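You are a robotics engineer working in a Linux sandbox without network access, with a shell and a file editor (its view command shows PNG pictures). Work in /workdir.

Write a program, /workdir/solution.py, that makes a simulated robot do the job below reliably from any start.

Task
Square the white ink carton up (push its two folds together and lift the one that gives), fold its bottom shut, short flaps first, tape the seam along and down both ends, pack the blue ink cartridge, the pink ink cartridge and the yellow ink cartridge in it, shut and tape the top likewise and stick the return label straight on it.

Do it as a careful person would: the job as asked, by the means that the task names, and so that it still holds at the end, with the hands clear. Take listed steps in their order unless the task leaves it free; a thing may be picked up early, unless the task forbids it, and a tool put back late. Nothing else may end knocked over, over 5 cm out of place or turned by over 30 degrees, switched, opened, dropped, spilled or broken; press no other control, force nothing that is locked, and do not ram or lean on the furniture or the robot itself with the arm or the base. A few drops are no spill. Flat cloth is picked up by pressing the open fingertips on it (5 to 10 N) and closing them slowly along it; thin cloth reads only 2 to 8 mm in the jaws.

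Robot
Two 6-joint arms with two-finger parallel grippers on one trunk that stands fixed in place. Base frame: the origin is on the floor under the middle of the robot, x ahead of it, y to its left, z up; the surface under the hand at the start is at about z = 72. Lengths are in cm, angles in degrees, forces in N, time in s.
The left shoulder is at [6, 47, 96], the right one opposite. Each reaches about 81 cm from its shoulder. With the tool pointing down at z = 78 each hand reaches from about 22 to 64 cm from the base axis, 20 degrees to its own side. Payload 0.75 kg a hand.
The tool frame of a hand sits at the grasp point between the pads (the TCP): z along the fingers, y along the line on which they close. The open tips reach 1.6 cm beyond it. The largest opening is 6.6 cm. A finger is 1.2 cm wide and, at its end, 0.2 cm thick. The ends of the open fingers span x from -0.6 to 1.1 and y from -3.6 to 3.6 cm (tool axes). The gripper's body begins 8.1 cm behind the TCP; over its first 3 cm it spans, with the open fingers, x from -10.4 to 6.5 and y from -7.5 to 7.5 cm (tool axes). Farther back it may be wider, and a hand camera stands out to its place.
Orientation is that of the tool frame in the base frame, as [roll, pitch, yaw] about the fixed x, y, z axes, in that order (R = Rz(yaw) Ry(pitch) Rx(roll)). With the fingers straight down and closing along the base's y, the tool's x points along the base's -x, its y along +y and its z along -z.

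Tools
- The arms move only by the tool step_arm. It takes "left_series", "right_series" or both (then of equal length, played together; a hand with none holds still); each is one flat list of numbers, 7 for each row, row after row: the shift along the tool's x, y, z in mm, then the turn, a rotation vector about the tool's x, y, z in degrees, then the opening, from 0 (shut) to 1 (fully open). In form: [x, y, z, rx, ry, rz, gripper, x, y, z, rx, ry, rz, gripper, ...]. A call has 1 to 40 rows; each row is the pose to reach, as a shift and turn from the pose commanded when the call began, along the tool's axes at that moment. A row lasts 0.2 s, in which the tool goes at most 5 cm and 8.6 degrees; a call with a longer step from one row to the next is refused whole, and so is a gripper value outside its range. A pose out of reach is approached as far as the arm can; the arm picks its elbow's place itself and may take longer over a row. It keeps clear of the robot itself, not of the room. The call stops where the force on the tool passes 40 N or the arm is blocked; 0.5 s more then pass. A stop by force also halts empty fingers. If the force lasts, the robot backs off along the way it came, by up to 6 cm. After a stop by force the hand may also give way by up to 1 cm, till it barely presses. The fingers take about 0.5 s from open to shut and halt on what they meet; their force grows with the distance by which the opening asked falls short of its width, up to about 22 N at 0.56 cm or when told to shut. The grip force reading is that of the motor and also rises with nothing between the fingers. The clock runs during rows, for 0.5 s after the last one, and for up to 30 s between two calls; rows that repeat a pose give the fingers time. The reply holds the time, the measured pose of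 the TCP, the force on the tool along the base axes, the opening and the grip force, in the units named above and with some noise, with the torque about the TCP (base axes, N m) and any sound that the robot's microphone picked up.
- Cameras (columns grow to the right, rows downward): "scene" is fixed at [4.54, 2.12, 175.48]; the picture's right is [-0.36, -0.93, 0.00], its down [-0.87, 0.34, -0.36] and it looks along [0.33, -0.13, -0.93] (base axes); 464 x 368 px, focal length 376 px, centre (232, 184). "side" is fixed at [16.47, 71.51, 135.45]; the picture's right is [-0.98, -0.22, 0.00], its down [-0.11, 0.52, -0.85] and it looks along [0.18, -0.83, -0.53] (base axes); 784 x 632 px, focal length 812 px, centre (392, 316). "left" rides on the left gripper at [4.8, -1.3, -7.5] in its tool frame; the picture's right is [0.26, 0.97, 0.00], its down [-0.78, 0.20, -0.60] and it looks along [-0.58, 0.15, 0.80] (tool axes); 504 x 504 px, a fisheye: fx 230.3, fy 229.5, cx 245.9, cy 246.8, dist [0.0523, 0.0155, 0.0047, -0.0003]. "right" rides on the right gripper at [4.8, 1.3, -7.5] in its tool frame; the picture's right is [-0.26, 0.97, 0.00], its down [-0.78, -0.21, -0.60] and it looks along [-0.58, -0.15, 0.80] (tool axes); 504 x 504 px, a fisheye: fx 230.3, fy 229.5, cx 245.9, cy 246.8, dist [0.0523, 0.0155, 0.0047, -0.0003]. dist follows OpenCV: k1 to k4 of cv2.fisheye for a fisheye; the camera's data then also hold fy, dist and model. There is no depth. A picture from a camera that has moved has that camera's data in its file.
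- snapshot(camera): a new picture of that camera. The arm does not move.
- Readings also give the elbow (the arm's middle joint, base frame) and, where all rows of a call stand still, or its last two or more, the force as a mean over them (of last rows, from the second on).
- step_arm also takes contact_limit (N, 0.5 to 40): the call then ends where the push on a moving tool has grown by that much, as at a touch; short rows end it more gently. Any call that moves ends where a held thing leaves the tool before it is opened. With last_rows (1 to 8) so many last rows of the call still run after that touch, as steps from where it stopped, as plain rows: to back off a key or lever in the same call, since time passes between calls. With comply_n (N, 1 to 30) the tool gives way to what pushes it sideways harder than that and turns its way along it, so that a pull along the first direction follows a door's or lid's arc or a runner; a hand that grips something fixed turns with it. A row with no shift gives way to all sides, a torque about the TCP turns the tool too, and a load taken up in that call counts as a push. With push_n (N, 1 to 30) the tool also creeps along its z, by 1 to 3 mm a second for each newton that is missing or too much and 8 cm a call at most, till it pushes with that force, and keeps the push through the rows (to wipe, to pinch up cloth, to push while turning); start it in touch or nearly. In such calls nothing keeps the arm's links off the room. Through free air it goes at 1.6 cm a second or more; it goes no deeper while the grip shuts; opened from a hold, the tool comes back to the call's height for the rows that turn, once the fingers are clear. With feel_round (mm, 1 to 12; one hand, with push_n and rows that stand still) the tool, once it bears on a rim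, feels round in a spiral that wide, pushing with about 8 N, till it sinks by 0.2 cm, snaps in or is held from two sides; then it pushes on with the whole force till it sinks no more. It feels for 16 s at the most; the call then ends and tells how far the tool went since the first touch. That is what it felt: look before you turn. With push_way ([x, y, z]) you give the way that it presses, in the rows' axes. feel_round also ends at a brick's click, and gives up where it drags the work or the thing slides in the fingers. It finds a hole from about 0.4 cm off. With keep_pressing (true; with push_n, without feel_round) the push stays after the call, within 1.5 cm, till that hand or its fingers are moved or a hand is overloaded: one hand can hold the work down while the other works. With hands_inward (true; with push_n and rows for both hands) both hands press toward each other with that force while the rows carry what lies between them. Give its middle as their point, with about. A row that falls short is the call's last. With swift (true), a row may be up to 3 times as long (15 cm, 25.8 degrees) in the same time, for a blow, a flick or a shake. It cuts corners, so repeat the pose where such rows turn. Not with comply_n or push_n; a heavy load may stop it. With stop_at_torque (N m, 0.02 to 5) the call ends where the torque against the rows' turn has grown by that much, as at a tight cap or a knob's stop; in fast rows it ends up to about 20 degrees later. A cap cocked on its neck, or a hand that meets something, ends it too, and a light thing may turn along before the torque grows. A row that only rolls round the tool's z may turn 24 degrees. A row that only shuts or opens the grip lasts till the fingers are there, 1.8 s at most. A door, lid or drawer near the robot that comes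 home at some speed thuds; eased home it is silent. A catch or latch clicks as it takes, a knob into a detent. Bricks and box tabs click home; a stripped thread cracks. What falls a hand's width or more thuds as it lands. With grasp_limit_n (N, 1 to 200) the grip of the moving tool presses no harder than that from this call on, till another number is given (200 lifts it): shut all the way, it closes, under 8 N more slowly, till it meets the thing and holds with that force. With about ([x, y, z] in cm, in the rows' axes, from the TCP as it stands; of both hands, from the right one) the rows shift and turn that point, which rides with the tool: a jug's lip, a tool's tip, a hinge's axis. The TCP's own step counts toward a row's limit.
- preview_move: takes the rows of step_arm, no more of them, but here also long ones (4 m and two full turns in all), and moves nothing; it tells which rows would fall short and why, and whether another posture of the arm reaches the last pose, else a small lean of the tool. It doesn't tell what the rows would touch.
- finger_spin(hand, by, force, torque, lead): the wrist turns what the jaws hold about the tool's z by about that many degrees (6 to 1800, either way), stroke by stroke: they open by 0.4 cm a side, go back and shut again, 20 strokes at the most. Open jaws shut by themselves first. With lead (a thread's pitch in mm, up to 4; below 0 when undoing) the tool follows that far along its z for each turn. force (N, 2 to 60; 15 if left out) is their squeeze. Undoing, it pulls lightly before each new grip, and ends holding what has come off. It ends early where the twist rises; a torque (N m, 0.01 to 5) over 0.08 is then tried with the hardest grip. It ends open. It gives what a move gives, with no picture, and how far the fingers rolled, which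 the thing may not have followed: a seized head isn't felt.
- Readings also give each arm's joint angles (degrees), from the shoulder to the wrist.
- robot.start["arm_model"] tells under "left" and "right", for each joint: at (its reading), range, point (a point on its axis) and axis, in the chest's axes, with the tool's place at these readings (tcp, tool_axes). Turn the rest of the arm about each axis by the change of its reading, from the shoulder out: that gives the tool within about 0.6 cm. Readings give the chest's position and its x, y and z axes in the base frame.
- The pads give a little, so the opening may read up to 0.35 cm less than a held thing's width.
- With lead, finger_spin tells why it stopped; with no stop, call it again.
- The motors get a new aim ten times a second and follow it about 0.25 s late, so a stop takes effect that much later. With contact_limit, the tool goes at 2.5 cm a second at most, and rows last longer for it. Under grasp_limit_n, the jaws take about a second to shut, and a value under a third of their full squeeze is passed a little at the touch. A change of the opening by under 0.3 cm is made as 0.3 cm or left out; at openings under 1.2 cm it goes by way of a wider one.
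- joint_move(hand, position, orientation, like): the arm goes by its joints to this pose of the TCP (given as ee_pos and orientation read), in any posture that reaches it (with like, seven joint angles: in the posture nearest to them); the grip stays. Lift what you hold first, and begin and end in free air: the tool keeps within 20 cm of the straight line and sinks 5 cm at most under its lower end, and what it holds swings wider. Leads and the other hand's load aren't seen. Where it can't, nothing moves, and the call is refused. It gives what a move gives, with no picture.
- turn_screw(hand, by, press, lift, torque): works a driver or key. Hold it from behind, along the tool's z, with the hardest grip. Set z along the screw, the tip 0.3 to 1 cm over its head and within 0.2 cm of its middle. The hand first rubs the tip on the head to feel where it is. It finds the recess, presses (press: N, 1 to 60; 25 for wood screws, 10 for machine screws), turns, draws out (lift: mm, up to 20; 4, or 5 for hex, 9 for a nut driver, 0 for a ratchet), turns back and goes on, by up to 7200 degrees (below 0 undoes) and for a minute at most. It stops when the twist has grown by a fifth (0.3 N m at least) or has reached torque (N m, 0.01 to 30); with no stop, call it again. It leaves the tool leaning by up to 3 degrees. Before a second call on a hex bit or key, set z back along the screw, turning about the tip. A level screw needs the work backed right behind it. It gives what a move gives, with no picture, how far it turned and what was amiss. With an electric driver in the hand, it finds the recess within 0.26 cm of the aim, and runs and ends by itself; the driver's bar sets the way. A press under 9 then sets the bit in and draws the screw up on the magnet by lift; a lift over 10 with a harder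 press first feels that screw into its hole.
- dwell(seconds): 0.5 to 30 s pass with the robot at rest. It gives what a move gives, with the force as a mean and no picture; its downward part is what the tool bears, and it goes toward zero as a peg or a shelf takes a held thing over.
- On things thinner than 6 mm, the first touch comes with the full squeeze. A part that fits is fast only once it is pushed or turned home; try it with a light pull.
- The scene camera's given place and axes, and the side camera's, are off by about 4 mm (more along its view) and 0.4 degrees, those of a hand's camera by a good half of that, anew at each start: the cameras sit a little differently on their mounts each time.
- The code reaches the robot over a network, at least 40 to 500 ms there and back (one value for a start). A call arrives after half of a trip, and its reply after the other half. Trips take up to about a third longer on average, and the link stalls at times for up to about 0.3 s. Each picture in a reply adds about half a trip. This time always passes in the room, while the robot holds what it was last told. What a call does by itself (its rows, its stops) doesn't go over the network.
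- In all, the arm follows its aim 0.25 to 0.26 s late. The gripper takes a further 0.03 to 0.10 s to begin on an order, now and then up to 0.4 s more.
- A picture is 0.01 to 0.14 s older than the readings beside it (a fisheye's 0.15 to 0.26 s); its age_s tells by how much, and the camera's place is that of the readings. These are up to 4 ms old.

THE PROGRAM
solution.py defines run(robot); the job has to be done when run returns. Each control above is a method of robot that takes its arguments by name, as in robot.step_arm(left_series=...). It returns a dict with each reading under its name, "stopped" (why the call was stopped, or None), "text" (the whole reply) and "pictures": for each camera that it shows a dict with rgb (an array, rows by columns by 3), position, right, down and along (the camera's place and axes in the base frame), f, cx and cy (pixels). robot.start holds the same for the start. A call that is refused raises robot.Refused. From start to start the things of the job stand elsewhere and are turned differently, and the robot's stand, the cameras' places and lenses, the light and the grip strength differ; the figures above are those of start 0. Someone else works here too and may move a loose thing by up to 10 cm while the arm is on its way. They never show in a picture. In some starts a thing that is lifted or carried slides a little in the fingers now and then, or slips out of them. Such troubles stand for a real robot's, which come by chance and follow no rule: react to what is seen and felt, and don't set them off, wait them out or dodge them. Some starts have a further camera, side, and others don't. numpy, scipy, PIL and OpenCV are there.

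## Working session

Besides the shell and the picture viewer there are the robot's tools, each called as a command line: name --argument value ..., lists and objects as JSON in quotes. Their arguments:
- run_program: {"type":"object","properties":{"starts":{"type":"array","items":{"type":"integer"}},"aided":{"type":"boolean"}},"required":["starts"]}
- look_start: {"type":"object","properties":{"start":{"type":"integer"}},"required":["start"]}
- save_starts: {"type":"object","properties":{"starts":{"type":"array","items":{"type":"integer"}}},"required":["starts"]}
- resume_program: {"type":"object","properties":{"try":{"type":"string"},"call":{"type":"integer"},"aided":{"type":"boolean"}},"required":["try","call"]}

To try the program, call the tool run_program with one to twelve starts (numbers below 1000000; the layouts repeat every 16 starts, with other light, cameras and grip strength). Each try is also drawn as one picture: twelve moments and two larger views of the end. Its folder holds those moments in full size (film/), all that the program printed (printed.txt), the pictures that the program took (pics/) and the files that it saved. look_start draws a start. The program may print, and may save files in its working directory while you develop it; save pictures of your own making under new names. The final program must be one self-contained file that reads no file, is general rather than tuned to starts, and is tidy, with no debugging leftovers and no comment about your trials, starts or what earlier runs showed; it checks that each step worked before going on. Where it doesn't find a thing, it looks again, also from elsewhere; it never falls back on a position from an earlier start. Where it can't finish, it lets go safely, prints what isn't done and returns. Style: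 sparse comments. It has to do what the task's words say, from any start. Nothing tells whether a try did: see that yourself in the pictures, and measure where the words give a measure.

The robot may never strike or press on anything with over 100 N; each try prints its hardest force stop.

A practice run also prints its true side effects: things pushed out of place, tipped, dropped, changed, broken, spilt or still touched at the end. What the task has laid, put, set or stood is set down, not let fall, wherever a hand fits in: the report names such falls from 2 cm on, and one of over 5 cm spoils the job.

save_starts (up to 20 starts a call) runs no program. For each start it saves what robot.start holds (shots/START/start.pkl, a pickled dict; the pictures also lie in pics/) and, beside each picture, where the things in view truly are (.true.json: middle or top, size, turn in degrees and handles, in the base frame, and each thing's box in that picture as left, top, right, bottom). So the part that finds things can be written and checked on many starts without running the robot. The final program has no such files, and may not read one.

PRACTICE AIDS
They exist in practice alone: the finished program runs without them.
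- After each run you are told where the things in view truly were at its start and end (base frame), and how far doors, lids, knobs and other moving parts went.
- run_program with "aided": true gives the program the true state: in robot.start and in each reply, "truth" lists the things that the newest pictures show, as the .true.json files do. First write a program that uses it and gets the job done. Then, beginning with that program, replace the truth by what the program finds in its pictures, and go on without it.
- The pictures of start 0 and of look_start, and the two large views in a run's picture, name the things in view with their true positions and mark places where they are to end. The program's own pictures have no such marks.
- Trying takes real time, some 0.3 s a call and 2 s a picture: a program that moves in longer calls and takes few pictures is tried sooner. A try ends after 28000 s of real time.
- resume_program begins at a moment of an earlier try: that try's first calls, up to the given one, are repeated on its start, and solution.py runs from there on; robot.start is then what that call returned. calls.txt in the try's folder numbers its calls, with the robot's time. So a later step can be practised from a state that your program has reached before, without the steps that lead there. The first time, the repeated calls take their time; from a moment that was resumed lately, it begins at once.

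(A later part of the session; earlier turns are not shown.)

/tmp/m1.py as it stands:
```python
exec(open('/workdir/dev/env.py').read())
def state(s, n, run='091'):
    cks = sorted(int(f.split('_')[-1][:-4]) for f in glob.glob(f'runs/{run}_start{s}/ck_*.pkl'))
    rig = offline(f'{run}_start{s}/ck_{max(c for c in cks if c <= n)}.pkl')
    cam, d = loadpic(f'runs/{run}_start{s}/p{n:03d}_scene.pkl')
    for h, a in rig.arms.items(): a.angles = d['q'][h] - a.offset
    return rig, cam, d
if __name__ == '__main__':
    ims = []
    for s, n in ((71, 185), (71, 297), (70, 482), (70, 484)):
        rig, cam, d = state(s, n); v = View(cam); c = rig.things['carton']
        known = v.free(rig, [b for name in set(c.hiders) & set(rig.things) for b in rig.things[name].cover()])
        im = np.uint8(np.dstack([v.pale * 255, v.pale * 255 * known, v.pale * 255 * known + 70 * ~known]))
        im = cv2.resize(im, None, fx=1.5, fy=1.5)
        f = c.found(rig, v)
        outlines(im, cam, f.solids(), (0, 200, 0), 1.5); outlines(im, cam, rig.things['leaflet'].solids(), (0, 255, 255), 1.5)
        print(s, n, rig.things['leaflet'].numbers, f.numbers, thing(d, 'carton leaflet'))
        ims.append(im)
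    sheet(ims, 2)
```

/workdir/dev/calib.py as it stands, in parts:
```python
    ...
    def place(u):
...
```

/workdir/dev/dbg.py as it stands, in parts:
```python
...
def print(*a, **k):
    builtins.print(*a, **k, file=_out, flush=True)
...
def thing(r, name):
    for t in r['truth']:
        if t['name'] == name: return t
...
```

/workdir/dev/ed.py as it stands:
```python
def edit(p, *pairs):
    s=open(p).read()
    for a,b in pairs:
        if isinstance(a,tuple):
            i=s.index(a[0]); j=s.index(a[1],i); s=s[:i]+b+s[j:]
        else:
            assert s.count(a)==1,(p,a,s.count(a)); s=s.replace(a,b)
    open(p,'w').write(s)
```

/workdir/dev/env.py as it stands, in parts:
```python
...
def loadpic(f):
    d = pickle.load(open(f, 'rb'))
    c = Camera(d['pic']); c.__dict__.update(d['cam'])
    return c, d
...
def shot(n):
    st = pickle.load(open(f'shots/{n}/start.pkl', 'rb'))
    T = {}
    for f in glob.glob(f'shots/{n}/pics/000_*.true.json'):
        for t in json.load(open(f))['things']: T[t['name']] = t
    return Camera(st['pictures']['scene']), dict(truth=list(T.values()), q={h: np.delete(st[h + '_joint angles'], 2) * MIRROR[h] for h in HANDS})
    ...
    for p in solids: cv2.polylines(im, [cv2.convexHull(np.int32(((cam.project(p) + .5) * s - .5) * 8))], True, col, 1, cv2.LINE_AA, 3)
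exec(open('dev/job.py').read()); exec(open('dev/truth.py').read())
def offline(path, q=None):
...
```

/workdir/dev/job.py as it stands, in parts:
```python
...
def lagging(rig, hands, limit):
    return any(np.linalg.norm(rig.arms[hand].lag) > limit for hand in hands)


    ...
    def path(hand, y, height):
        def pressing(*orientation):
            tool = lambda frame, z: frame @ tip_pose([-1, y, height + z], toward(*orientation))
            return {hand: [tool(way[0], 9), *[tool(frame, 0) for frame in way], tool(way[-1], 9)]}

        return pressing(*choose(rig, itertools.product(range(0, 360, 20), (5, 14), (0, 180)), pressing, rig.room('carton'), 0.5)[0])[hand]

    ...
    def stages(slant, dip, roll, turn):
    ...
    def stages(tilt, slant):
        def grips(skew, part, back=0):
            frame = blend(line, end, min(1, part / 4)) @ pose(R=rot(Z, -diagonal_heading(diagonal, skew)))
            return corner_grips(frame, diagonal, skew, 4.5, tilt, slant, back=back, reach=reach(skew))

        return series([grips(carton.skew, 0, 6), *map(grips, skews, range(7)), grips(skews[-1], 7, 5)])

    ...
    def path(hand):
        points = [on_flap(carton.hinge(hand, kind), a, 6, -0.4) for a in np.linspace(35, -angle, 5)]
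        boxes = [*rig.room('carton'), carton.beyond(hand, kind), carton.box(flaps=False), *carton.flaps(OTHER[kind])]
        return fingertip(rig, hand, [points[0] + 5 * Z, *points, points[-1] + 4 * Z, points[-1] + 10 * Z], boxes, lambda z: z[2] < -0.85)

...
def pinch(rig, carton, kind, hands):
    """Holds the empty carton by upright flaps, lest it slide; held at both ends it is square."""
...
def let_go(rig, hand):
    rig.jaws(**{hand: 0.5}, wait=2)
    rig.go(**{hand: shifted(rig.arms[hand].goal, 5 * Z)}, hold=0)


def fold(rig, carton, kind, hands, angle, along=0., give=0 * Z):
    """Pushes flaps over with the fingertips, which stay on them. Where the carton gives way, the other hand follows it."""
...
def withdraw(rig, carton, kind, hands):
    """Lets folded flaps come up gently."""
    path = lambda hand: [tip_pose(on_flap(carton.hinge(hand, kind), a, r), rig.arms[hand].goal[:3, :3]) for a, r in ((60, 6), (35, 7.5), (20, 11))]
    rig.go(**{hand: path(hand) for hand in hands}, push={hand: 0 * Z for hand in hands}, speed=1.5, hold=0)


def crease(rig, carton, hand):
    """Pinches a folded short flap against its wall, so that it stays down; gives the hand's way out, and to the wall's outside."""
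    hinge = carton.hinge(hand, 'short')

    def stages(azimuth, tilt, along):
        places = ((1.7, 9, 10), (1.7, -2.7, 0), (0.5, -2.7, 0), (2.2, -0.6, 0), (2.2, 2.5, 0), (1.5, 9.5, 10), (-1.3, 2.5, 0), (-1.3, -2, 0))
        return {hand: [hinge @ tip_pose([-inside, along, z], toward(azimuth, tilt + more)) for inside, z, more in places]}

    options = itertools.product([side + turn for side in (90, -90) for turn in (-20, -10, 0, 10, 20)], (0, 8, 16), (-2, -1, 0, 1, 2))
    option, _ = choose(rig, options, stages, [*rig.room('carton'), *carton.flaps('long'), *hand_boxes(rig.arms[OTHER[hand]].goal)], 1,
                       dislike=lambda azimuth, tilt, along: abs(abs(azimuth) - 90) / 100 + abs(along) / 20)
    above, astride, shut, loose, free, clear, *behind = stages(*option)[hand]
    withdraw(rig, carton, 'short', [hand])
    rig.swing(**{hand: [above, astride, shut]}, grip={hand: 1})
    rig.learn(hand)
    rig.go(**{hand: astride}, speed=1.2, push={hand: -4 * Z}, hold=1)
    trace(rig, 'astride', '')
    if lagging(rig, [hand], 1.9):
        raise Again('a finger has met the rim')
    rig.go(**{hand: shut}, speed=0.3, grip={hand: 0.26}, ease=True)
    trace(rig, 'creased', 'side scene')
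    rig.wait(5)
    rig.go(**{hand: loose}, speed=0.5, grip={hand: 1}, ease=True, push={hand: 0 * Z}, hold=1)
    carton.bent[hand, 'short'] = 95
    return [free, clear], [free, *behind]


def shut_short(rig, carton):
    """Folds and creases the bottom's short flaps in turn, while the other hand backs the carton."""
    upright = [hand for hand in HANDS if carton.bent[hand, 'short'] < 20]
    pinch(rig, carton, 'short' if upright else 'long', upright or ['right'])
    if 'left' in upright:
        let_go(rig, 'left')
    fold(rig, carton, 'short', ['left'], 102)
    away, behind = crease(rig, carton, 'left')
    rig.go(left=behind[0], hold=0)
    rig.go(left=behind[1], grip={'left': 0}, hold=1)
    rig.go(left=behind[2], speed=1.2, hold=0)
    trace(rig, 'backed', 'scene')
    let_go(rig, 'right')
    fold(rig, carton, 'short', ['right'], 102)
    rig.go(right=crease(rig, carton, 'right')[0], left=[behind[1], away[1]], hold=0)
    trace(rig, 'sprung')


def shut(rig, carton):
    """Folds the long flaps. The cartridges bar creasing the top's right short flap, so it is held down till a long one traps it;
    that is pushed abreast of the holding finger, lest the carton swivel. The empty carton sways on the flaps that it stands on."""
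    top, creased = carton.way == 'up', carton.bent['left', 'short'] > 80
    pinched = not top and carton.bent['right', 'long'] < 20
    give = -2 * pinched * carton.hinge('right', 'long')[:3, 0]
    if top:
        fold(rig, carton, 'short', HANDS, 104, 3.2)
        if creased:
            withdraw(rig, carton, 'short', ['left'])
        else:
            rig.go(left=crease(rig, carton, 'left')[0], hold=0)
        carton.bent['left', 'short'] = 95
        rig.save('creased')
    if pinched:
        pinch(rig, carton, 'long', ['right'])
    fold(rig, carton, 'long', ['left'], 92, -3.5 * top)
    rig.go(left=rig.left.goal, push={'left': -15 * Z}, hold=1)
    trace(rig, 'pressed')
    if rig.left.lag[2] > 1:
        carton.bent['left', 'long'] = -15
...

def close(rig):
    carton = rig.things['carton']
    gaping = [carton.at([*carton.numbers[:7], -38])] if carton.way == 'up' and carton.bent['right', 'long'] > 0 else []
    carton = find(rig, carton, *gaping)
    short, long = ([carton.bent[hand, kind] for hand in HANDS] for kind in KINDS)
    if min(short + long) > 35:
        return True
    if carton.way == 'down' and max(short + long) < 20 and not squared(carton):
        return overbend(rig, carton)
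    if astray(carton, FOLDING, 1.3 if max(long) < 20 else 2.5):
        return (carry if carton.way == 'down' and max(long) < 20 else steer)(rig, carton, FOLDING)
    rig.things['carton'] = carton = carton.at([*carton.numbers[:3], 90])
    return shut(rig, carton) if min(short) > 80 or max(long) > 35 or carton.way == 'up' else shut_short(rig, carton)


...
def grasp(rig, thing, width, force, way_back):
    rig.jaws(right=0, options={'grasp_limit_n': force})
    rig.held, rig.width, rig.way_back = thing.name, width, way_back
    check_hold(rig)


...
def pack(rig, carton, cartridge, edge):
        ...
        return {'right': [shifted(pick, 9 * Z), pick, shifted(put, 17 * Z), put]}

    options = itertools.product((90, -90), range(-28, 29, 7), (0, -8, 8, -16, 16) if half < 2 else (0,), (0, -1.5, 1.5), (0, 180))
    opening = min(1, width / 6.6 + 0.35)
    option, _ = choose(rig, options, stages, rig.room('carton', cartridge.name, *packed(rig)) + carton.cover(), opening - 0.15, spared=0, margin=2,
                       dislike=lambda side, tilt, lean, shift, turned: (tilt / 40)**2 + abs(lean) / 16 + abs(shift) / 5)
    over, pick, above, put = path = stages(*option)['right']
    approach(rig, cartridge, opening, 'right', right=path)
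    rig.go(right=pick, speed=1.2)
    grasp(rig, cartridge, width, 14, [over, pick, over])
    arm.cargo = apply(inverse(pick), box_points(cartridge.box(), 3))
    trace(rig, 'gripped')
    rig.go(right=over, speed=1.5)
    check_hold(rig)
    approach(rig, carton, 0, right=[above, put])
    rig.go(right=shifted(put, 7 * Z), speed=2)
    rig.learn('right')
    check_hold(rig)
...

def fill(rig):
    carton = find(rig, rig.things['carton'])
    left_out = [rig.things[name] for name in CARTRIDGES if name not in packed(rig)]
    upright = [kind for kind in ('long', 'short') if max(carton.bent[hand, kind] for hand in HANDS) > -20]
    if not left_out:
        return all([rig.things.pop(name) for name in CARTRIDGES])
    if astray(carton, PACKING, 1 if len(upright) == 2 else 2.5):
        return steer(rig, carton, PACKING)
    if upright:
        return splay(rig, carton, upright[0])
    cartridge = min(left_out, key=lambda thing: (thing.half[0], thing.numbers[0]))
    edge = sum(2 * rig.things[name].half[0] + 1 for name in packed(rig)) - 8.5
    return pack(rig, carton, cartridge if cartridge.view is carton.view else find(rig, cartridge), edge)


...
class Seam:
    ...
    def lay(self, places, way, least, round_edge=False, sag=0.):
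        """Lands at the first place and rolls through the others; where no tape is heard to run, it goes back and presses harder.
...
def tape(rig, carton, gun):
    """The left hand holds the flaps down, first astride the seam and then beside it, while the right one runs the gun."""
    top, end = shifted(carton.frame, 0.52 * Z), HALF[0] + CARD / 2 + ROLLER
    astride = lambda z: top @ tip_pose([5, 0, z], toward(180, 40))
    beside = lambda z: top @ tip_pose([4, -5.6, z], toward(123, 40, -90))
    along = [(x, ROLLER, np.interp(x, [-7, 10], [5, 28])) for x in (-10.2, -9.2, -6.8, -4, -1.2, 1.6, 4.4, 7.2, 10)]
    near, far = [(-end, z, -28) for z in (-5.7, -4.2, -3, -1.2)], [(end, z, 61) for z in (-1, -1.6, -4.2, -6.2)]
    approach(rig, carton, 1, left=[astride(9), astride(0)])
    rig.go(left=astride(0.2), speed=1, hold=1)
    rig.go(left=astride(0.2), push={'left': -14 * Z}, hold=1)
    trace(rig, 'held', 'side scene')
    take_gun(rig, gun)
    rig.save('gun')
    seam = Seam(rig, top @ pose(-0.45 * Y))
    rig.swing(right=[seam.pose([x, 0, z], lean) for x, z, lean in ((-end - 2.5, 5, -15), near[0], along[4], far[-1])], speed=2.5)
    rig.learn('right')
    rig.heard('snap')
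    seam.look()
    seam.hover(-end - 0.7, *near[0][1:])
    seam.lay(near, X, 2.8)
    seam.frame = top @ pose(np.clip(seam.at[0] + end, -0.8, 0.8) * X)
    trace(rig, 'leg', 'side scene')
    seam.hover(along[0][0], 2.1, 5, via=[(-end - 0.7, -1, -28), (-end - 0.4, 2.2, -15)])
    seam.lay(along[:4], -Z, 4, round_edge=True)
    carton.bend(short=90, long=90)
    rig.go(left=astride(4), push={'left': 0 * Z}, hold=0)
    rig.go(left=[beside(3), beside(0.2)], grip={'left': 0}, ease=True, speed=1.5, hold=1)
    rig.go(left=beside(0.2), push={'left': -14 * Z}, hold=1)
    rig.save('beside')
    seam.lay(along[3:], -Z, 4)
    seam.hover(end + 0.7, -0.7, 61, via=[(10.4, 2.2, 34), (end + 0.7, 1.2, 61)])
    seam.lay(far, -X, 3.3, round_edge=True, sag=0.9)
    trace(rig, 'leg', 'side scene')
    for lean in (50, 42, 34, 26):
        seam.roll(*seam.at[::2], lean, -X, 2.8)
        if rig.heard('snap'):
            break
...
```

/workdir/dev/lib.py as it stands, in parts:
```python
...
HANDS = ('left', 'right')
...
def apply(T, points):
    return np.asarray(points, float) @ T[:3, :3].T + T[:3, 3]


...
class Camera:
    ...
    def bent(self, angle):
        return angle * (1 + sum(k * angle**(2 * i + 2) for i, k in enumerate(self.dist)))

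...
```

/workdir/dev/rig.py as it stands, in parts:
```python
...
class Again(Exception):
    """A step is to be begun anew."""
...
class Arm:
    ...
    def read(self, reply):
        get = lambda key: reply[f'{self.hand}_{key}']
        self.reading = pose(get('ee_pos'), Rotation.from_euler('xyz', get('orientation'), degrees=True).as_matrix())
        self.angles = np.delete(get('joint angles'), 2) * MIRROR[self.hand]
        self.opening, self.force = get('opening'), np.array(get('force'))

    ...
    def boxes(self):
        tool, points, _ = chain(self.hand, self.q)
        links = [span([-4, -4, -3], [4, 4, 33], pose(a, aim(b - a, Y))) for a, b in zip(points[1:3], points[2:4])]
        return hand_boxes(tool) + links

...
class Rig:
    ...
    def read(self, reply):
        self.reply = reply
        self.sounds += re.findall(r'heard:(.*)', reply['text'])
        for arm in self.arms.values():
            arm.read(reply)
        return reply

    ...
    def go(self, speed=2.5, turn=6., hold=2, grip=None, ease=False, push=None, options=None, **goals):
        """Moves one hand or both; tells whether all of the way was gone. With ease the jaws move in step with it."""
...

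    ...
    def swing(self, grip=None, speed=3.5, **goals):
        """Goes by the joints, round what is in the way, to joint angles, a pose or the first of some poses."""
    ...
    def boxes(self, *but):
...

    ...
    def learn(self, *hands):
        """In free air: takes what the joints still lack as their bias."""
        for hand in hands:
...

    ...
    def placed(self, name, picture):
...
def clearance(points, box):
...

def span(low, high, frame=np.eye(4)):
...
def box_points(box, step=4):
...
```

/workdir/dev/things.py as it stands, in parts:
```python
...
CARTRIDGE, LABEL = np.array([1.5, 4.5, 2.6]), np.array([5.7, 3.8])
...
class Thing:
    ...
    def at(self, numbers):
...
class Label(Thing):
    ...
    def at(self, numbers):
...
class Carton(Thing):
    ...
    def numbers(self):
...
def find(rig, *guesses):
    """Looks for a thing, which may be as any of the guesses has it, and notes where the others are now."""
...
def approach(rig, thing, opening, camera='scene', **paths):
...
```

```bash
cd /workdir; python3 - <<'E'
import sys; sys.path.insert(0,'dev')
from ed import edit
edit('dev/job.py',
(("""def close(rig):""", """    short, long = ("""),
'''def close(rig):
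    expected = rig.things['carton']
    carton = find(rig, expected)
    swivelled = carton.way == 'up' and expected.bent['right', 'long'] > 35 and abs(carton.yaw - expected.yaw) > 15
    if swivelled:
        carton = find(rig, carton.at([*expected.middle, carton.yaw, 90, 95, -12, 60, -38]))
'''),
("""    approach(rig, carton, 1, left=[astride(9), astride(0)])
    rig.go(left=astride(0.2), speed=1, hold=1)
    rig.go(left=astride(0.2), push={'left': -14 * Z}, hold=1)
""", """
    def hold_down(place):
        if not rig.left.push.any():
            rig.go(left=place(0.2), push={'left': -14 * Z}, hold=1)

    approach(rig, carton, 1, left=[astride(9), astride(0)])
    rig.go(left=astride(0.2), speed=1, hold=1)
    hold_down(astride)
"""),
("""    seam.lay(near, X, 2.8)
""", """    hold_down(astride)
    seam.lay(near, X, 2.8)
"""),
("""    rig.go(left=beside(0.2), push={'left': -14 * Z}, hold=1)
""", """    hold_down(beside)
"""),
)
E
python3 /tmp/t5.py 2>&1 | cut -c1-160 | head -70
```

```text
  choose squeeze [ 0 90] 0.2
  choose squeeze [ 0 44 90] 8.4 | l strain 0.7 chest@1 -1.4 9@4 0.4
  choose draw [280   5 180] 0.7
  choose draw [40 14  0] 0.3
== squeeze 2.5s 57 rows [50.  6.  0.  2.]
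  choose stand [ 20  30 -90   0] 12.1 | r strain 1.1 platform@1 0.5 table@2 -1.9 chest@0 0.5
== stand 0.4s 123 rows [42. -6. 90. 45.  0.  0.  0.  0.]
  choose overbend [65  0] 1.1
  cross left
== overbend 0.2s 131 rows [41. -8. 74. 90.  0.  0.  0.  0.]
  cross left
  choose carry [ 0.  -3.  24.   0.  54.4] 1.1
  choose carry [  0.    0.    0.  180.   54.4] 0.3
== carry 0.2s 79 rows [ 40.  -6. 128.  90.   0.   0.   0.   0.]
  choose pinch [  0   0 180] 0.6
  choose pinch [0 8 0] 0.3
  choose fingertip [300  13 270] 0.3
  choose crease [90  8  2] 1.1
  choose fingertip [120  13 120] 0.9
  choose crease [90  8  2] 0.6
== shut_short 1.7s 276 rows [ 40.  -6. 128.  90.  95.   0.  95.   0.]
  choose pinch [  0   0 180] 1.0
  choose fingertip [270  50 180] 1.0
  choose fingertip [90 31  0] 0.3
== shut 0.7s 151 rows [ 42.  -5. 128.  90.  88.  52.  88.  52.]
  choose steer [-1.  1. 40.  0.] 0.6
== steer 0.4s 47 rows [ 40. -10. 139.  90.  88.  52.  88.  52.]
  choose gun_path [-10   0] 2.3
  choose gun_path [-10   0] 2.0
== tape 0.3s 516 rows [ 40. -10. 139.  90.  90.  90.  90.  90.]
  choose flip [ 55  43  -7  -1 100] 2.5
== flip 0.6s 119 rows [43. -7. 65. 90.  0.  0.  0.  0.]
  choose steer [  1.    0.6  50.  -20. ] 7.9 | l strain 0.7 | r strain 1.1
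  cross left
== steer 0.4s 67 rows [ 40.  -6. 103.  90.   0.   0.   0.   0.]
  cross left
  choose steer [-1.  1. 40. 20.] 1.3
  cross right
== steer 0.4s 57 rows [ 40.  -6. 128.  90.   0.   0.   0.   0.]
  cross right
  choose fingertip [270  31 210] 1.5
  choose fingertip [ 15  31 270] 0.4
== splay 1.0s 61 rows [ 40.  -6. 128.  90.   0. -38.   0. -38.]
  choose fingertip [315  13  60] 0.3
  choose fingertip [90 13 60] 0.2
== splay 0.3s 61 rows [ 40.  -6. 128.  90. -45. -38. -45. -38.]
  choose pack [-90.    0.    0.    1.5   0. ] 3.1 | r strain 0.6 10@3 0.4 14@3 0.2
== pack 0.2s 121 rows [ 40.  -6. 128.  90. -45. -38. -45. -38.]
  choose pack [ 90.   14.    0.    1.5 180. ] 1.5
== pack 0.6s 133 rows [ 40.  -6. 128.  90. -45. -38. -45. -38.]
  choose pack [-90.   14.    0.   -1.5   0. ] 1.5
== pack 0.3s 117 rows [ 40.  -6. 128.  90. -45. -38. -45. -38.]
['blue cartridge', 'pink cartridge', 'yellow cartridge']
  choose fingertip [270  31 270] 0.4
  choose fingertip [120  31 120] 0.5
  choose crease [90  8  0] 0.5
  choose fingertip [270  50  30] 4.4 | l strain 1.0 leaflet@0 -0.1
  choose fingertip [ 90  40 150] 0.9
== shut 1.1s 238 rows [ 40.  -6. 128.  90.  88.  52.  88.  52.]
  choose steer [-1.  1. 40.  0.] 0.7
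== steer 0.3s 46 rows [ 40. -10. 139.  90.  88.  52.  88.  52.]
  choose gun_path [-10   0] 2.3
  choose gun_path [-10   0] 2.0
== tape 0.3s 518 rows [ 40. -10. 139.  90.  90.  90.  90.  90.]
  choose stick [90 35] 0.9
  choose stick [ 10 180] 0.4
== stick 0.1s 255 rows [ 40. -10. 139.  90.  90.  90.  90.  90.]
```

```bash
cd /workdir; sed -n '/^ck round 158/,/^ck round 201/p' runs/091_start46/out.txt | cut -c1-250 | head -30; echo;  sed -n '/^ck after 1/,/^ck after 2/p' runs/091_start47/out.txt | cut -c1-250 | head -50
```

```text
ck round 158 t 367 real 673
find q0.89 carton 40.0,-6.4,128.4,84.9,50,0,0,-0 err 0.5,-0.2,0.4,-5.1,nan,nan,0,1 | off -0.0,0.1,0.4 
  choose pinch [0 8 0] 0.3
confirm q0.89 carton 40.0,-6.5,128.7,84.3,52,0,0,-0 err 0.3,0.1,0.7,-1.7,5,1,0,1 | off 0.1,-0.1,0.3 scene
164pinched l 29.8,52.1,108.2 lag 0.0,-0.1,-0.2 F 1,-0,1 | r 47.0,-15.1,93.8 lag -0.1,-0.1,0.1 F 4,4,2 |  C=[33.1, -11.6, 84.7]/-49/90 bb=-1 bt=1 fb=-1 ft=1 lb=47 LW=86
  choose fingertip [315  22  60] 0.3
167half l 35.0,0.3,94.6 lag -0.1,-0.2,-0.4 F -3,8,-2 | r 47.0,-15.1,93.8 lag -0.1,-0.0,0.1 F 3,2,0 |  C=[33.0, -11.6, 84.6]/-48/90 bb=-1 bt=1 fb=-1 lb=47 LW=86
168folded l 36.6,-1.7,90.0 lag -0.5,0.1,-1.3 F -2,4,3 | r 47.1,-15.2,93.8 lag -0.2,0.1,0.1 F 2,-0,1 |  C=[33.2, -11.9, 84.6]/-49/90 bb=-1 bt=1 fb=-2 ft=1 lb=85 LW=87
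  choose crease [90  8  2] 1.0
173astride l 32.7,-0.3,86.5 lag -0.1,0.1,0.2 F 5,-8,4 | r 47.1,-15.2,93.8 lag -0.2,0.1,0.1 F 1,-0,-0 |  C=[33.2, -11.8, 84.6]/-49/90 bb=-1 fb=-2 ft=1 lb=122 LW=87
  !! 174 ['stopped in row 7 (left hand): the held thing left the tool; the commanded pose is now the measured one']
175creased l 31.7,0.7,86.2 lag 0.1,0.0,0.5 F 1,-3,1 | r 46.8,-14.8,93.9 lag 0.0,-0.1,0.0 F -2,-1,1 |  C=[32.8, -11.4, 84.7]/-48/90 bb=-1 fb=-2 ft=1 lb=157 LW=86 rb=-1
182backed l 30.7,2.0,87.9 lag -0.0,0.1,-0.5 F 2,-4,6 | r 46.8,-14.8,93.9 lag 0.0,-0.2,-0.0 F -1,0,0 |  C=[32.9, -11.3, 84.7]/-49/90 bb=-1 fb=-2 ft=1 lb=122 LW=87 rb=-1
  choose fingertip [120  13 120] 0.9
188half l 30.7,2.0,87.7 lag 0.0,0.1,-0.3 F -1,1,3 | r 46.0,-13.7,94.8 lag -0.9,0.9,-0.6 F 6,-2,2 |  C=[32.9, -11.3, 84.6]/-48/90 bb=-1 fb=-2 ft=1 lb=120 LW=87 rb=19
189folded l 30.7,2.0,87.7 lag 0.0,0.1,-0.3 F 0,-2,0 | r 43.8,-11.0,89.4 lag 0.0,-0.3,-0.7 F -3,-0,3 |  C=[33.1, -11.5, 84.6]/-48/90 bb=-1 bt=1 fb=-2 lb=94 LW=87 rb=90
  choose crease [90  8  2] 0.6
194astride l 30.7,2.1,87.6 lag 0.0,0.1,-0.2 F -0,0,1 | r 47.2,-12.5,86.6 lag 0.2,-0.1,0.1 F -2,-1,2 |  C=[32.9, -11.4, 84.6]/-48/90 bb=-1 bt=1 fb=-1 lb=94 LW=87 rb=121
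195creased l 30.7,2.1,87.6 lag 0.0,0.1,-0.2 F 0,-1,1 | r 47.9,-13.5,86.6 lag 0.2,-0.0,0.1 F -3,-2,1 |  C=[33.2, -11.7, 84.7]/-48/90 bb=-1 bt=1 fb=-1 lb=94 LW=87 rb=152
200sprung l 32.3,-0.0,98.8 lag 0.1,-0.1,0.1 F -4,5,-2 | r 47.6,-12.6,98.7 lag -0.1,-0.1,0.2 F 6,5,2 |  C=[33.4, -11.9, 84.6]/-48/90 bb=-1 bt=1 fb=-1 lb=94 LW=87 rb=97
ck round 201 t 460 real 865

ck after 1 100 t 230 real 446
#### 2 fold its bottom shut
find q0.88 carton 40.6,-7.9,73.4,97.7,0,0,-0,0 err 0.4,0.1,-0.6,1.1,nan,nan,-0,nan | off 0.0,0.0,-0.0 
  choose carry [ 0.  -3.  24.   0.  54.6] 1.5
  choose carry [  0.    0.    0.  180.   54.6] 0.2
confirm q0.87 carton 40.5,-7.9,73.8,96.3,0,0,-0,0 err 0.3,0.1,-0.2,-0.3,1,0,-0,1 | off -0.2,0.0,0.5 scene
107carried l 29.9,52.1,108.0 lag -0.1,0.0,0.1 F 2,1,0 | r 34.5,-12.1,95.8 lag 0.2,0.1,0.5 F 3,3,-0 |  C=[33.7, -12.3, 86.4]/-52/93 bb=-1 fb=-2 ft=1 lb=-1 LW=89
ck round 110 t 261 real 494
find q0.88 carton 40.4,-7.5,127.5,89.8,0,0,-0,0 err 0.5,-0.2,-0.5,-0.2,nan,nan,-0,0 | off 0.4,-1.0,-0.5 
  choose pinch [  0   8 180] 0.8
  choose pinch [0 8 0] 0.3
confirm q0.84 carton 40.4,-7.6,127.2,89.9,0,0,-0,0 err 0.4,-0.1,-0.8,1.2,1,1,-0,0 | off -0.0,-0.0,-0.3 scene
116pinched l 33.5,1.5,93.4 lag 0.1,-0.2,0.5 F 3,-6,0 | r 47.2,-16.5,93.9 lag 0.0,0.1,0.0 F -1,-1,-0 |  C=[34.0, -12.2, 84.7]/-52/90 bb=-1 LW=89
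  choose fingertip [300  22 300] 0.3
121half l 35.0,-0.9,94.8 lag 0.5,-0.1,-0.6 F -5,7,-1 | r 47.6,-17.0,93.9 lag -0.4,0.7,-0.0 F 3,-2,1 |  C=[34.4, -12.8, 84.8]/-52/90 bb=-1 ft=1 lb=26 LW=88 rb=2
122folded l 36.6,-3.0,89.6 lag 0.1,0.3,-0.9 F 3,-5,5 | r 47.5,-16.9,93.9 lag -0.2,0.5,-0.0 F 2,-1,-0 |  C=[34.3, -12.6, 84.7]/-52/90 bb=-1 ft=1 lb=95 LW=89 rb=1
  choose crease [100   8   2] 1.4
127astride l 33.1,-1.3,86.4 lag 0.0,0.1,0.3 F -2,3,1 | r 47.3,-16.6,94.0 lag -0.1,0.2,-0.1 F 1,-0,-0 |  C=[34.0, -12.3, 84.7]/-52/90 bb=-1 ft=1 lb=126 LW=89
  !! 128 ['stopped in row 6 (left hand): the held thing left the tool; the commanded pose is now the measured one']
129creased l 32.1,-0.2,86.0 lag 0.2,-0.1,0.7 F -3,5,-2 | r 47.2,-16.5,94.0 lag 0.1,-0.1,0.0 F -0,2,-1 |  C=[33.9, -12.2, 84.7]/-52/90 bb=-1 ft=1 lb=164 LW=89 rb=-1
136backed l 31.4,1.1,87.7 lag -0.1,0.1,-0.3 F 1,0,4 | r 47.3,-16.6,93.9 lag 0.1,0.0,0.1 F 1,1,-1 |  C=[34.0, -12.4, 84.7]/-52/90 bb=-1 ft=1 lb=99 LW=90
  choose fingertip [120  13 120] 0.8
142half l 31.4,1.1,87.6 lag -0.1,0.1,-0.2 F -1,2,3 | r 46.0,-14.8,95.0 lag -0.6,0.7,-0.8 F 7,0,3 |  C=[34.1, -12.3, 84.6]/-52/90 bb=-1 ft=1 lb=99 LW=89 rb=27
143folded l 31.4,1.1,87.6 lag -0.1,0.1,-0.2 F 0,-1,1 | r 44.1,-12.2,89.7 lag 0.1,-0.3,-1.0 F -2,-0,1 |  C=[34.1, -12.4, 84.7]/-52/90 bb=-1 ft=1 lb=99 LW=89 rb=89
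  choose crease [90  8  2] 0.6
148astride l 31.3,1.1,87.6 lag -0.1,0.1,-0.2 F 0,0,-1 | r 48.5,-13.2,89.6 lag -0.7,-0.6,-2.9 F 1,1,21 |  C=[35.9, -13.0, 84.6]/-54/90 bb=-1 bt=9 ft=-6 lb=99 LW=88 rb=90
Again: a finger has met the rim.
ck round 150 t 350 real 676
find q0.94 carton 42.5,-10.3,125.2,88.6,95,0,48,0 err 0.5,-0.3,0.2,-1.4,nan,nan,4,0 | off 2.1,-2.8,-2.3 
  choose carry [  0.    3.  -24.  180.    2.8] 10.6 | l strain 10.0 q [-50.  34.  11.  -2.  60.   2.]..[-50.  56.  61.  -1.  89.   5.] spare -1.1
  choose carry [  1.    0.    0.  180.    2.8] 0.2
confirm q0.85 carton 42.5,-10.3,124.9,88.6,95,0,48,0 err 0.3,-0.0,-0.1,1.0,-4,1,4,0 | off 0.0,0.0,-0.3 scene
158carried l 30.0,52.1,108.3 lag -0.2,-0.1,-0.3 F 0,-0,0 | r 33.8,-11.2,96.2 lag -0.0,0.1,0.1 F -4,-4,-2 |  C=[33.0, -11.2, 86.6]/-52/93 bb=-1 bt=1 fb=-2 lb=99 LW=88 rb=44
ck round 161 t 381 real 721
find q0.95 carton 39.9,-6.5,128.4,88.0,95,0,48,0 err 0.5,-0.3,0.4,-2.0,nan,nan,nan,-0 | off -0.1,0.0,0.4 
  choose pinch [  0   0 180] 1.0
confirm q0.85 carton 39.9,-6.5,127.8,88.3,95,0,48,0 err 0.3,0.0,-0.2,0.9,-4,1,4,-0 | off -0.0,0.0,-0.6 scene
167pinched l 30.0,52.1,108.4 lag -0.2,-0.0,-0.3 F 1,-0,1 | r 33.8,-11.1,94.3 lag 0.0,-0.1,-0.0 F -0,1,0 |  C=[33.3, -11.0, 84.7]/-52/90 bb=-1 bt=1 lb=99 LW=87 rb=44
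  choose fingertip [315  60 210] 2.6 | l strain 0.8 9@7 0.3 16@5 0.4
170half l 34.7,0.2,94.5 lag 0.1,-0.2,-0.3 F -1,4,1 | r 33.9,-11.1,94.3 lag 0.0,-0.1,-0.0 F -0,0,-1 |  C=[33.3, -11.0, 84.7]/-52/90 bb=-1 bt=1 lb=99 LW=87 rb=44
171folded l 36.3,-1.9,90.2 lag -0.3,0.2,-1.5 F 2,-3,5 | r 34.0,-11.3,94.3 lag -0.1,-0.0,-0.0 F -1,-0,-0 |  C=[33.5, -11.2, 84.7]/-52/90 bb=-1 bt=1 lb=99 LW=87 rb=44
  choose crease [90  0 -1] 15.2 | l strain 0.7 9@2 0.4 12@4 -2.9
  !! 176 ['stopped in row 7 (left hand): the force on the tool passed its limit at 51 N (the readings are from after the stop) (hand on the other arm); the commanded pose is now the']
176astride l 35.4,1.0,97.2 lag 0.0,0.0,0.0 F -6,8,-3 | r 33.9,-11.3,94.2 lag 0.0,0.0,0.1 F 0,2,1 |  C=[33.3, -11.2, 84.6]/-51/90 bb=-1 bt=1 lb=99 LW=87 rb=44
  !! 177 ['stopped in row 18 (left hand): the force on the tool passed its limit at 40 N (the readings are from after the stop) (hand on the other arm); the commanded pose is now th']
177creased l 35.4,0.8,96.8 lag -0.0,-0.0,0.0 F -0,2,1 | r 33.9,-11.4,94.1 lag 0.0,0.0,0.0 F 0,2,5 |  C=[33.3, -11.2, 84.6]/-50/90 bb=-1 bt=1 lb=99 LW=87 rb=44
  !! 181 ['stopped in row 14 (left hand): the force on the tool passed its limit at 40 N (the readings are from after the stop) (hand on the other arm); the commanded pose is now th']
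  !! 184 ['stopped in row 3 (left hand): the force on the tool passed its limit at 48 N (the readings are from after the stop) (hand on the other arm); the commanded pose is now the']
184backed l 33.4,2.8,95.9 lag -0.0,-0.0,-0.0 F -2,5,1 | r 34.2,-11.8,94.0 lag -0.0,0.0,-0.0 F -0,0,3 |  C=[33.5, -11.6, 84.6]/-48/90 bb=-1 lb=99 LW=88 rb=44
  choose fingertip [120  22 300] 0.9
```

```bash
cd /workdir; python3 - <<'E'
import sys; sys.path.insert(0,'dev')
from ed import edit
edit('dev/job.py',
("""        places = ((1.7, 9, 10), (1.7, -2.7, 0), (0.5, -2.7, 0), (2.2, -0.6, 0), (2.2, 2.5, 0), (1.5, 9.5, 10), (-1.3, 2.5, 0), (-1.3, -2, 0))
""", """        places = ((0.6, 9, 10), (0.4, 3.6, 4), (1.7, 0.3, 0), (1.7, -2.7, 0), (0.5, -2.7, 0), (2.2, -0.6, 0), (2.2, 2.5, 0), (1.5, 9.5, 10),
                  (-1.3, 2.5, 0), (-1.3, -2, 0))
"""),
("""    above, astride, shut, loose, free, clear, *behind = stages(*option)[hand]
    withdraw(rig, carton, 'short', [hand])
    rig.swing(**{hand: [above, astride, shut]}, grip={hand: 1})
    rig.learn(hand)
    rig.go(**{hand: astride}, speed=1.2, push={hand: -4 * Z}, hold=1)
""", """    *down, shut, loose, free, clear, over, behind = stages(*option)[hand]
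    rig.swing(**{hand: [*down, shut]}, grip={hand: 1})
    rig.learn(hand)
    rig.go(**{hand: down[1:]}, speed=1.2, push={hand: -4 * Z}, hold=1)
"""),
("""    return [free, clear], [free, *behind]
""", """    return [free, clear], [free, over, behind]
"""),
("""    upright = [hand for hand in HANDS if carton.bent[hand, 'short'] < 20]
    pinch(rig, carton, 'short' if upright else 'long', upright or ['right'])
    if 'left' in upright:
        let_go(rig, 'left')
    fold(rig, carton, 'short', ['left'], 102)
""", """    upright = [hand for hand in HANDS if carton.bent[hand, 'short'] < 20]
    if 'right' not in upright:
        hand = min(HANDS, key=lambda hand: carton.bent[hand, 'short'])
        rig.go(**{hand: crease(rig, carton, hand)[0]}, hold=0)
        return
    pinch(rig, carton, 'short', upright)
    if 'left' in upright:
        let_go(rig, 'left')
    fold(rig, carton, 'short', ['left'], 102)
    withdraw(rig, carton, 'short', ['left'])
"""),
("""    fold(rig, carton, 'short', ['right'], 102)
""", """    fold(rig, carton, 'short', ['right'], 102)
    withdraw(rig, carton, 'short', ['right'])
"""),
("""        if creased:
            withdraw(rig, carton, 'short', ['left'])
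        else:
            rig.go(left=crease(rig, carton, 'left')[0], hold=0)
""", """        withdraw(rig, carton, 'short', ['left'])
        if not creased:
            rig.go(left=crease(rig, carton, 'left')[0], hold=0)
"""),
)
E
python3 /tmp/t5.py 2>&1 | grep -E 'crease|shut|rror' | cut -c1-160; grep -n -B14 -A12 '!! 416' runs/091_start70/out.txt | cut -c1-230
```

```text
  choose crease [90  8  2] 1.1
  choose crease [90  8  2] 0.6
== shut_short 1.6s 278 rows [ 40.  -6. 128.  90.  95.   0.  95.   0.]
== shut 0.6s 151 rows [ 42.  -5. 128.  90.  88.  52.  88.  52.]
  choose crease [90  8  0] 0.5
== shut 1.0s 239 rows [ 40.  -6. 128.  90.  88.  52.  88.  52.]
201-  choose pack [-90   7   0   0   0] 4.4 | r strain 0.5 leaflet@3 -0.1 10@3 0.4 14@3 0.4
202-confirm q0.91 blue c 24.8,-34.0,3.2 err 0.5,-0.0,0.2 | off -0.1,0.4,-0.4 right
203-Again: the blue cartridge is not in the hand.
204-ck round 395 t 989 real 1863
205-find q0.73 carton 40.1,-3.9,126.6,92.2,-48,-42,-42,-43 err 0.4,-0.4,0.6,2.2,nan,nan,nan,nan | off -0.6,0.4,-0.0 
206-  choose pack [-90   7   0   0   0] 5.7 | r strain 0.5 leaflet@3 -0.1 10@3 0.4 14@3 -0.1
207-confirm q0.90 blue c 25.1,-25.9,2.1 err 0.6,-0.1,-0.9 | off 0.1,0.4,-1.2 right
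208-401gripped l 29.7,51.9,108.1 lag 0.2,0.2,-0.1 F -0,0,0 | r 25.0,-26.3,75.2 lag 0.0,-0.0,0.0 F 1,1,0 |  C=[45.9, 1.0, 78.3]/-54/94 bb=86 bt=-40 fb=86 lb=95 LW=87 rb=90 rt=-52
209-confirm q0.74 carton 40.0,-3.9,126.5,92.3,-48,-42,-40,-42 err 0.1,-0.1,0.5,-0.3,4,1,12,-3 | off -0.0,0.0,-0.0 scene
210-407put l 29.7,51.9,108.1 lag 0.2,0.2,-0.1 F -0,0,-0 | r 44.2,-8.2,76.9 lag -0.3,-0.3,-0.9 F -4,-3,5 |  C=[46.3, 1.3, 77.7]/-54/90 bb=86 bt=-40 fb=86 ft=-43 lb=95 LW=87 rb=90 rt=-52
211-ck round 411 t 1032 real 1937
212-find q0.74 carton 40.0,-3.9,126.5,92.3,-48,-42,-38,-42 err 0.4,-0.4,0.5,2.3,nan,nan,nan,nan | off -0.0,-0.0,-0.0 
213-  choose pack [-90   7   0   0   0] 4.5 | r strain 0.5 leaflet@3 -0.1 yellow cartridge@1 0.3
214-confirm q0.89 pink c 31.6,-33.9,-2.0 err 0.6,0.1,-0.0 | off 0.0,0.3,0.1 right
215:  !! 416 ['stopped in row 10 (right hand): the force on the tool passed its limit at 43 N (the readings are from after the stop); the commanded pose is now the measured one']
216-417gripped l 29.7,51.9,108.1 lag 0.0,-0.0,0.0 F 0,0,0 | r 32.5,-33.9,77.1 lag 0.2,0.1,-0.1 F 2,2,1 |  C=[45.9, 1.0, 78.2]/-54/94 bb=86 bt=-40 fb=86 lb=95 LW=87 rb=90 rt=-52
217-confirm q0.71 carton 40.0,-4.0,126.4,92.6,-49,-42,-33,-42 err 0.1,-0.2,0.4,-0.0,4,1,19,-2 | off -0.0,-0.1,-0.2 scene
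218-424put l 29.7,51.9,108.1 lag 0.0,-0.0,0.0 F -0,0,-1 | r 42.1,-4.9,77.4 lag -0.6,-0.4,-1.8 F 0,-3,9 |  C=[46.5, 1.5, 77.2]/-54/86 bb=86 bt=-40 fb=86 ft=-43 lb=95 LW=87 rb=90 rt=-52
219-Again: the cartridge does not go down.
220-ck round 434 t 1092 real 2042
221-find q0.72 carton 40.0,-3.9,126.5,92.4,-48,-42,-34,-42 err 0.3,-0.4,0.5,2.4,nan,nan,nan,nan | off -0.1,-0.0,-0.1 
222-  choose pack [ 90   7   0   0 180] 4.2 | r strain 0.5 leaflet@3 -0.1
223-confirm q0.92 pink c 32.0,-34.3,-1.0 err 0.5,-0.2,1.0 | off -0.1,0.1,2.4 right
224-441gripped l 29.8,52.0,108.0 lag 0.1,0.1,0.1 F 0,1,0 | r 32.3,-34.4,75.2 lag -0.2,-0.0,0.0 F -2,0,-0 |  C=[45.9, 1.0, 78.2]/-54/94 bb=86 bt=-40 fb=86 lb=95 LW=87 rb=90 rt=-52
225-confirm q0.71 carton 40.0,-4.1,126.4,92.5,-49,-42,-27,-42 err 0.1,-0.3,0.4,-0.1,3,1,25,-2 | off 0.0,-0.1,-0.1 scene
226-447put l 29.8,52.0,108.0 lag 0.1,0.1,0.0 F 0,0,-0 | r 41.3,-5.2,75.8 lag 0.2,-0.1,-0.2 F -4,-5,-0 |  C=[46.2, 1.3, 77.8]/-54/90 bb=86 bt=-40 fb=86 ft=-43 lb=95 LW=87 rb=90 rt=-52
227-ck round 451 t 1135 real 2105
```

```bash
cd /workdir; cat > /tmp/m3.py <<'E'
exec(open('/tmp/m1.py').read().split("if __name__")[0])
for f in sorted(glob.glob('runs/091_start70/p4[0-4]*.pkl')) + sorted(glob.glob('runs/091_start70/4[14]*grip*.pkl')):
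    cam, d = loadpic(f)
    print(f[-22:], [(t['name'][:4], t['centre'], t['yaw']) for t in d['truth'] if 'cartridge' in t['name']])
# gaps between cartridges over the saved starts
for n in range(16):
    cam, d = shot(n)
    C = [t for t in d['truth'] if 'cartridge' in t['name']]
    B = [span(-CARTRIDGE, CARTRIDGE, placed(*t['centre'], t['yaw'])) for t in C]
    print(n, [(t['name'][:4], t['centre'][:2], t['yaw']) for t in C], ['%.1f' % clearance(box_points(a, 0.5), b) for a, b in itertools.combinations(B, 2)])
E
python3 /tmp/m3.py 2>&1 | cut -c1-200
```

```text
start70/p405_scene.pkl [('blue', [43.2, -8.2, 91.6], 126.0), ('pink', [31.0, -34.0, 74.6], -2.0), ('yell', [38.6, -34.5, 74.6], 69.0)]
start70/p413_scene.pkl [('blue', [43.3, -8.3, 75.8], 126.0), ('pink', [31.0, -34.0, 74.6], -2.0), ('yell', [38.6, -34.5, 74.6], 69.0)]
start70/p415_right.pkl [('blue', [43.3, -8.3, 75.8], 126.0), ('pink', [31.0, -34.0, 74.6], -2.0), ('yell', [38.6, -34.5, 74.6], 69.0)]
start70/p422_scene.pkl [('blue', [43.3, -8.3, 75.8], 126.0), ('pink', [41.4, -4.8, 89.8], 126.0), ('yell', [39.0, -34.5, 74.6], 64.0)]
start70/p437_scene.pkl [('blue', [43.3, -8.3, 75.8], 126.0), ('pink', [31.5, -34.1, 74.6], -2.0), ('yell', [39.8, -34.6, 74.6], 64.0)]
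start70/p439_right.pkl [('blue', [43.3, -8.3, 75.8], 126.0), ('pink', [31.5, -34.1, 74.6], -2.0), ('yell', [39.8, -34.6, 74.6], 64.0)]
start70/p445_scene.pkl [('blue', [43.3, -8.3, 75.8], 126.0), ('pink', [41.1, -4.9, 92.3], -53.0), ('yell', [40.1, -34.5, 74.6], 64.0)]
0/417gripped_scene.pkl [('blue', [43.3, -8.3, 75.8], 126.0), ('pink', [32.0, -34.0, 74.6], -3.0), ('yell', [39.0, -34.5, 74.6], 64.0)]
0/441gripped_scene.pkl [('blue', [43.3, -8.3, 75.8], 126.0), ('pink', [31.8, -34.1, 74.6], -3.0), ('yell', [40.1, -34.5, 74.6], 64.0)]
0 [('blue', [24.3, -34.0], 3.0), ('pink', [45.3, -34.6], -123.0), ('yell', [35.0, -33.7], 21.0)] ['14.9', '6.4', '3.9']
1 [('blue', [34.6, -33.9], -19.0), ('pink', [41.3, -33.9], 9.0), ('yell', [54.3, -31.0], 166.0)] ['1.7', '15.0', '8.7']
2 [('blue', [35.4, -32.3], -170.0), ('pink', [52.5, -31.2], -60.0), ('yell', [42.7, -34.0], 2.0)] ['10.8', '3.6', '3.7']
3 [('blue', [29.3, -34.0], 3.0), ('pink', [36.0, -34.0], -2.0), ('yell', [45.2, -32.6], -74.0)] ['3.3', '9.7', '2.9']
4 [('blue', [24.3, -34.0], 3.0), ('pink', [31.0, -34.0], -2.0), ('yell', [44.3, -30.5], 88.0)] ['3.3', '14.0', '7.2']
5 [('blue', [24.3, -34.0], 3.0), ('pink', [31.0, -34.0], -2.0), ('yell', [37.7, -34.0], 2.0)] ['3.3', '10.3', '3.4']
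6 [('blue', [24.3, -34.0], 3.0), ('pink', [31.0, -34.0], -2.0), ('yell', [38.6, -34.5], 69.0)] ['3.3', '8.0', '1.4']
7 [('blue', [34.8, -34.0], -20.0), ('pink', [46.1, -33.4], 16.0), ('yell', [56.0, -33.6], 62.0)] ['5.7', '13.8', '3.7']
8 [('blue', [35.5, -33.0], 2.0), ('pink', [43.1, -36.2], -5.0), ('yell', [58.0, -30.7], -140.0)] ['4.3', '17.1', '9.7']
9 [('blue', [36.4, -32.3], 18.0), ('pink', [63.5, -29.2], -27.0), ('yell', [44.2, -31.6], 2.0)] ['21.2', '3.6', '14.4']
10 [('blue', [33.6, -36.6], 2.0), ('pink', [57.6, -37.4], -176.0), ('yell', [42.9, -32.7], -174.0)] ['20.8', '6.3', '11.2']
11 [('blue', [34.3, -34.0], 3.0), ('pink', [56.4, -33.7], -82.0), ('yell', [47.7, -34.0], 2.0)] ['16.0', '10.3', '2.6']
12 [('blue', [24.3, -34.0], 3.0), ('pink', [31.0, -34.0], -2.0), ('yell', [46.9, -36.2], 78.0)] ['3.3', '16.2', '9.8']
13 [('blue', [24.3, -34.0], 3.0), ('pink', [35.9, -33.0], 26.0), ('yell', [46.0, -34.8], -58.0)] ['7.0', '15.5', '2.2']
14 [('blue', [24.3, -34.0], 3.0), ('pink', [31.0, -34.0], -2.0), ('yell', [40.7, -32.0], 86.0)] ['3.3', '10.3', '3.6']
15 [('blue', [38.2, -34.1], 23.0), ('pink', [48.0, -35.5], 1.0), ('yell', [56.5, -33.1], -7.0)] ['5.2', '13.1', '4.9']
```

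```bash
cd /workdir; python3 - <<'E'
import sys; sys.path.insert(0,'dev')
from ed import edit
edit('dev/job.py',
("""    rig.go(right=pick, speed=1.2)
    grasp(rig, cartridge""", """    if not rig.go(right=pick, speed=1.2) or lagging(rig, ['right'], 1.3):
        raise Again('a finger has met something')
    grasp(rig, cartridge"""),
("""def fill(rig):""", """def hemmed_in(rig, cartridge):
    fingers = apply(cartridge.frame, list(itertools.product((cartridge.half[0] + 2, -cartridge.half[0] - 2), (-1, 1), (0,))))
    return any(clearance(fingers, box) < 0.8 for box in rig.boxes(cartridge.name, 'carton'))


def fill(rig):"""),
("""key=lambda thing: (thing.half[0], thing.numbers[0]))""", """key=lambda thing: (hemmed_in(rig, thing), thing.half[0], thing.numbers[0]))"""),
)
E
grep -h -E '^[0-9]+gripped' runs/091_start*/out.txt | sed -E 's/.*\| r [^ ]* lag ([^ ]*) .*/\1/' | tr '\n' ' '; echo; cat dev/walls.py | head -40; python3 dev/walls.py runs/091_start45 | cut -c1-200 | head -70
```

```text
-0.1,0.1,0.2 -0.1,-0.1,0.0 0.0,-0.1,0.5 0.1,0.1,-0.1 -0.1,-0.3,-0.0 -0.3,-0.1,0.1 0.0,0.1,0.1 0.3,0.1,0.2 0.0,0.1,-0.2 -0.1,-0.2,0.0 0.1,0.0,0.2 -0.1,0.1,0.0 -0.1,0.1,-0.0 0.0,-0.1,0.0 -0.1,0.1,0.1 -0.0,-0.2,0.1 -0.0,0.0,-0.0 0.0,0.0,0.2 0.0,0.0,-0.1 0.1,0.0,0.2 -0.0,-0.1,-0.1 -0.1,-0.2,-0.0 -0.1,0.1,0.0 -0.1,0.1,-0.1 -0.0,-0.1,-0.0 -0.1,-0.0,-0.1 -0.0,0.1,-0.0 0.0,0.1,0.1 -0.1,-0.1,-0.1 0.0,-0.1,-0.0 0.0,-0.0,0.0 0.2,0.1,-0.1 -0.2,-0.0,0.0 0.0,0.0,-0.0 
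import re,sys,glob
for d in sys.argv[1:]:
    line=''; 
    for l in open(d+'/out.txt'):
        if l.startswith('####'): step=l.split()[1]
        if l.startswith('ck gun'): line='%s s%s @%s:'%(d.split('_')[1][5:],step,l.split()[2]); n=0
        m=re.match(r' (\d+) (\S+) p(\S+) at (\S+) ang (\S+) .* F (\S+) ?(.*)',l)
        if m and line:
            at=m[4].split(','); p=m[3].replace('-0','0')
            line+=' %s%s,%s%s'%({'0,0':'h'}.get(p,''),at[0],at[2],''.join({'rip':'r','snap':'S'}.get(w,'?') for w in m[7].split()))
        if line and (l.startswith('Again') or 'taped' in l[:10]): print(line.replace('-1','-1'), l[7:25].strip() if l.startswith('Again') else 'OK'); line=''
45 s3 @205: h-13.2,-5.7 -12.4,-6.2 -12.4,-3.0r -12.3,-1.3r h-12.1,3.4 h-10.1,2.2 -9.2,0.9r -6.8,0.9r -3.8,0.9r -0.9,1.0r 1.5,1.0r 3.4,1.0r 7.1,1.1r 9.9,1.1r h15.4,-1.6 h13.1,-1.0 12.7,-2.9 h14.5,-2.1 
45 s3 @296: h-13.3,-5.7 -12.7,-6.0 -12.6,-3.4r -9.7,1.6r h-12.7,1.8 h-10.0,2.2 -9.6,0.9r -7.0,0.9r -3.7,0.9r -1.2,0.9r 2.0,1.0r 2.8,1.1 6.2,1.1r 9.8,1.1r h15.6,-2.1 h13.5,-0.8 11.6,-2.4r 11.7,-2.9 11.
45 s7 @552: h-13.4,-5.9 -12.5,-6.6 -12.5,-3.8rSr -12.5,-1.8r h-11.8,4.0r h-10.0,2.4r -9.4,1.0 -6.7,1.0r -3.6,1.1r -0.7,1.1r 1.1,1.1r 4.1,1.1r 7.1,1.2r 9.8,1.2r h15.2,-1.2 h13.1,-0.8 12.8,-2.8 h14.9,-2
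```

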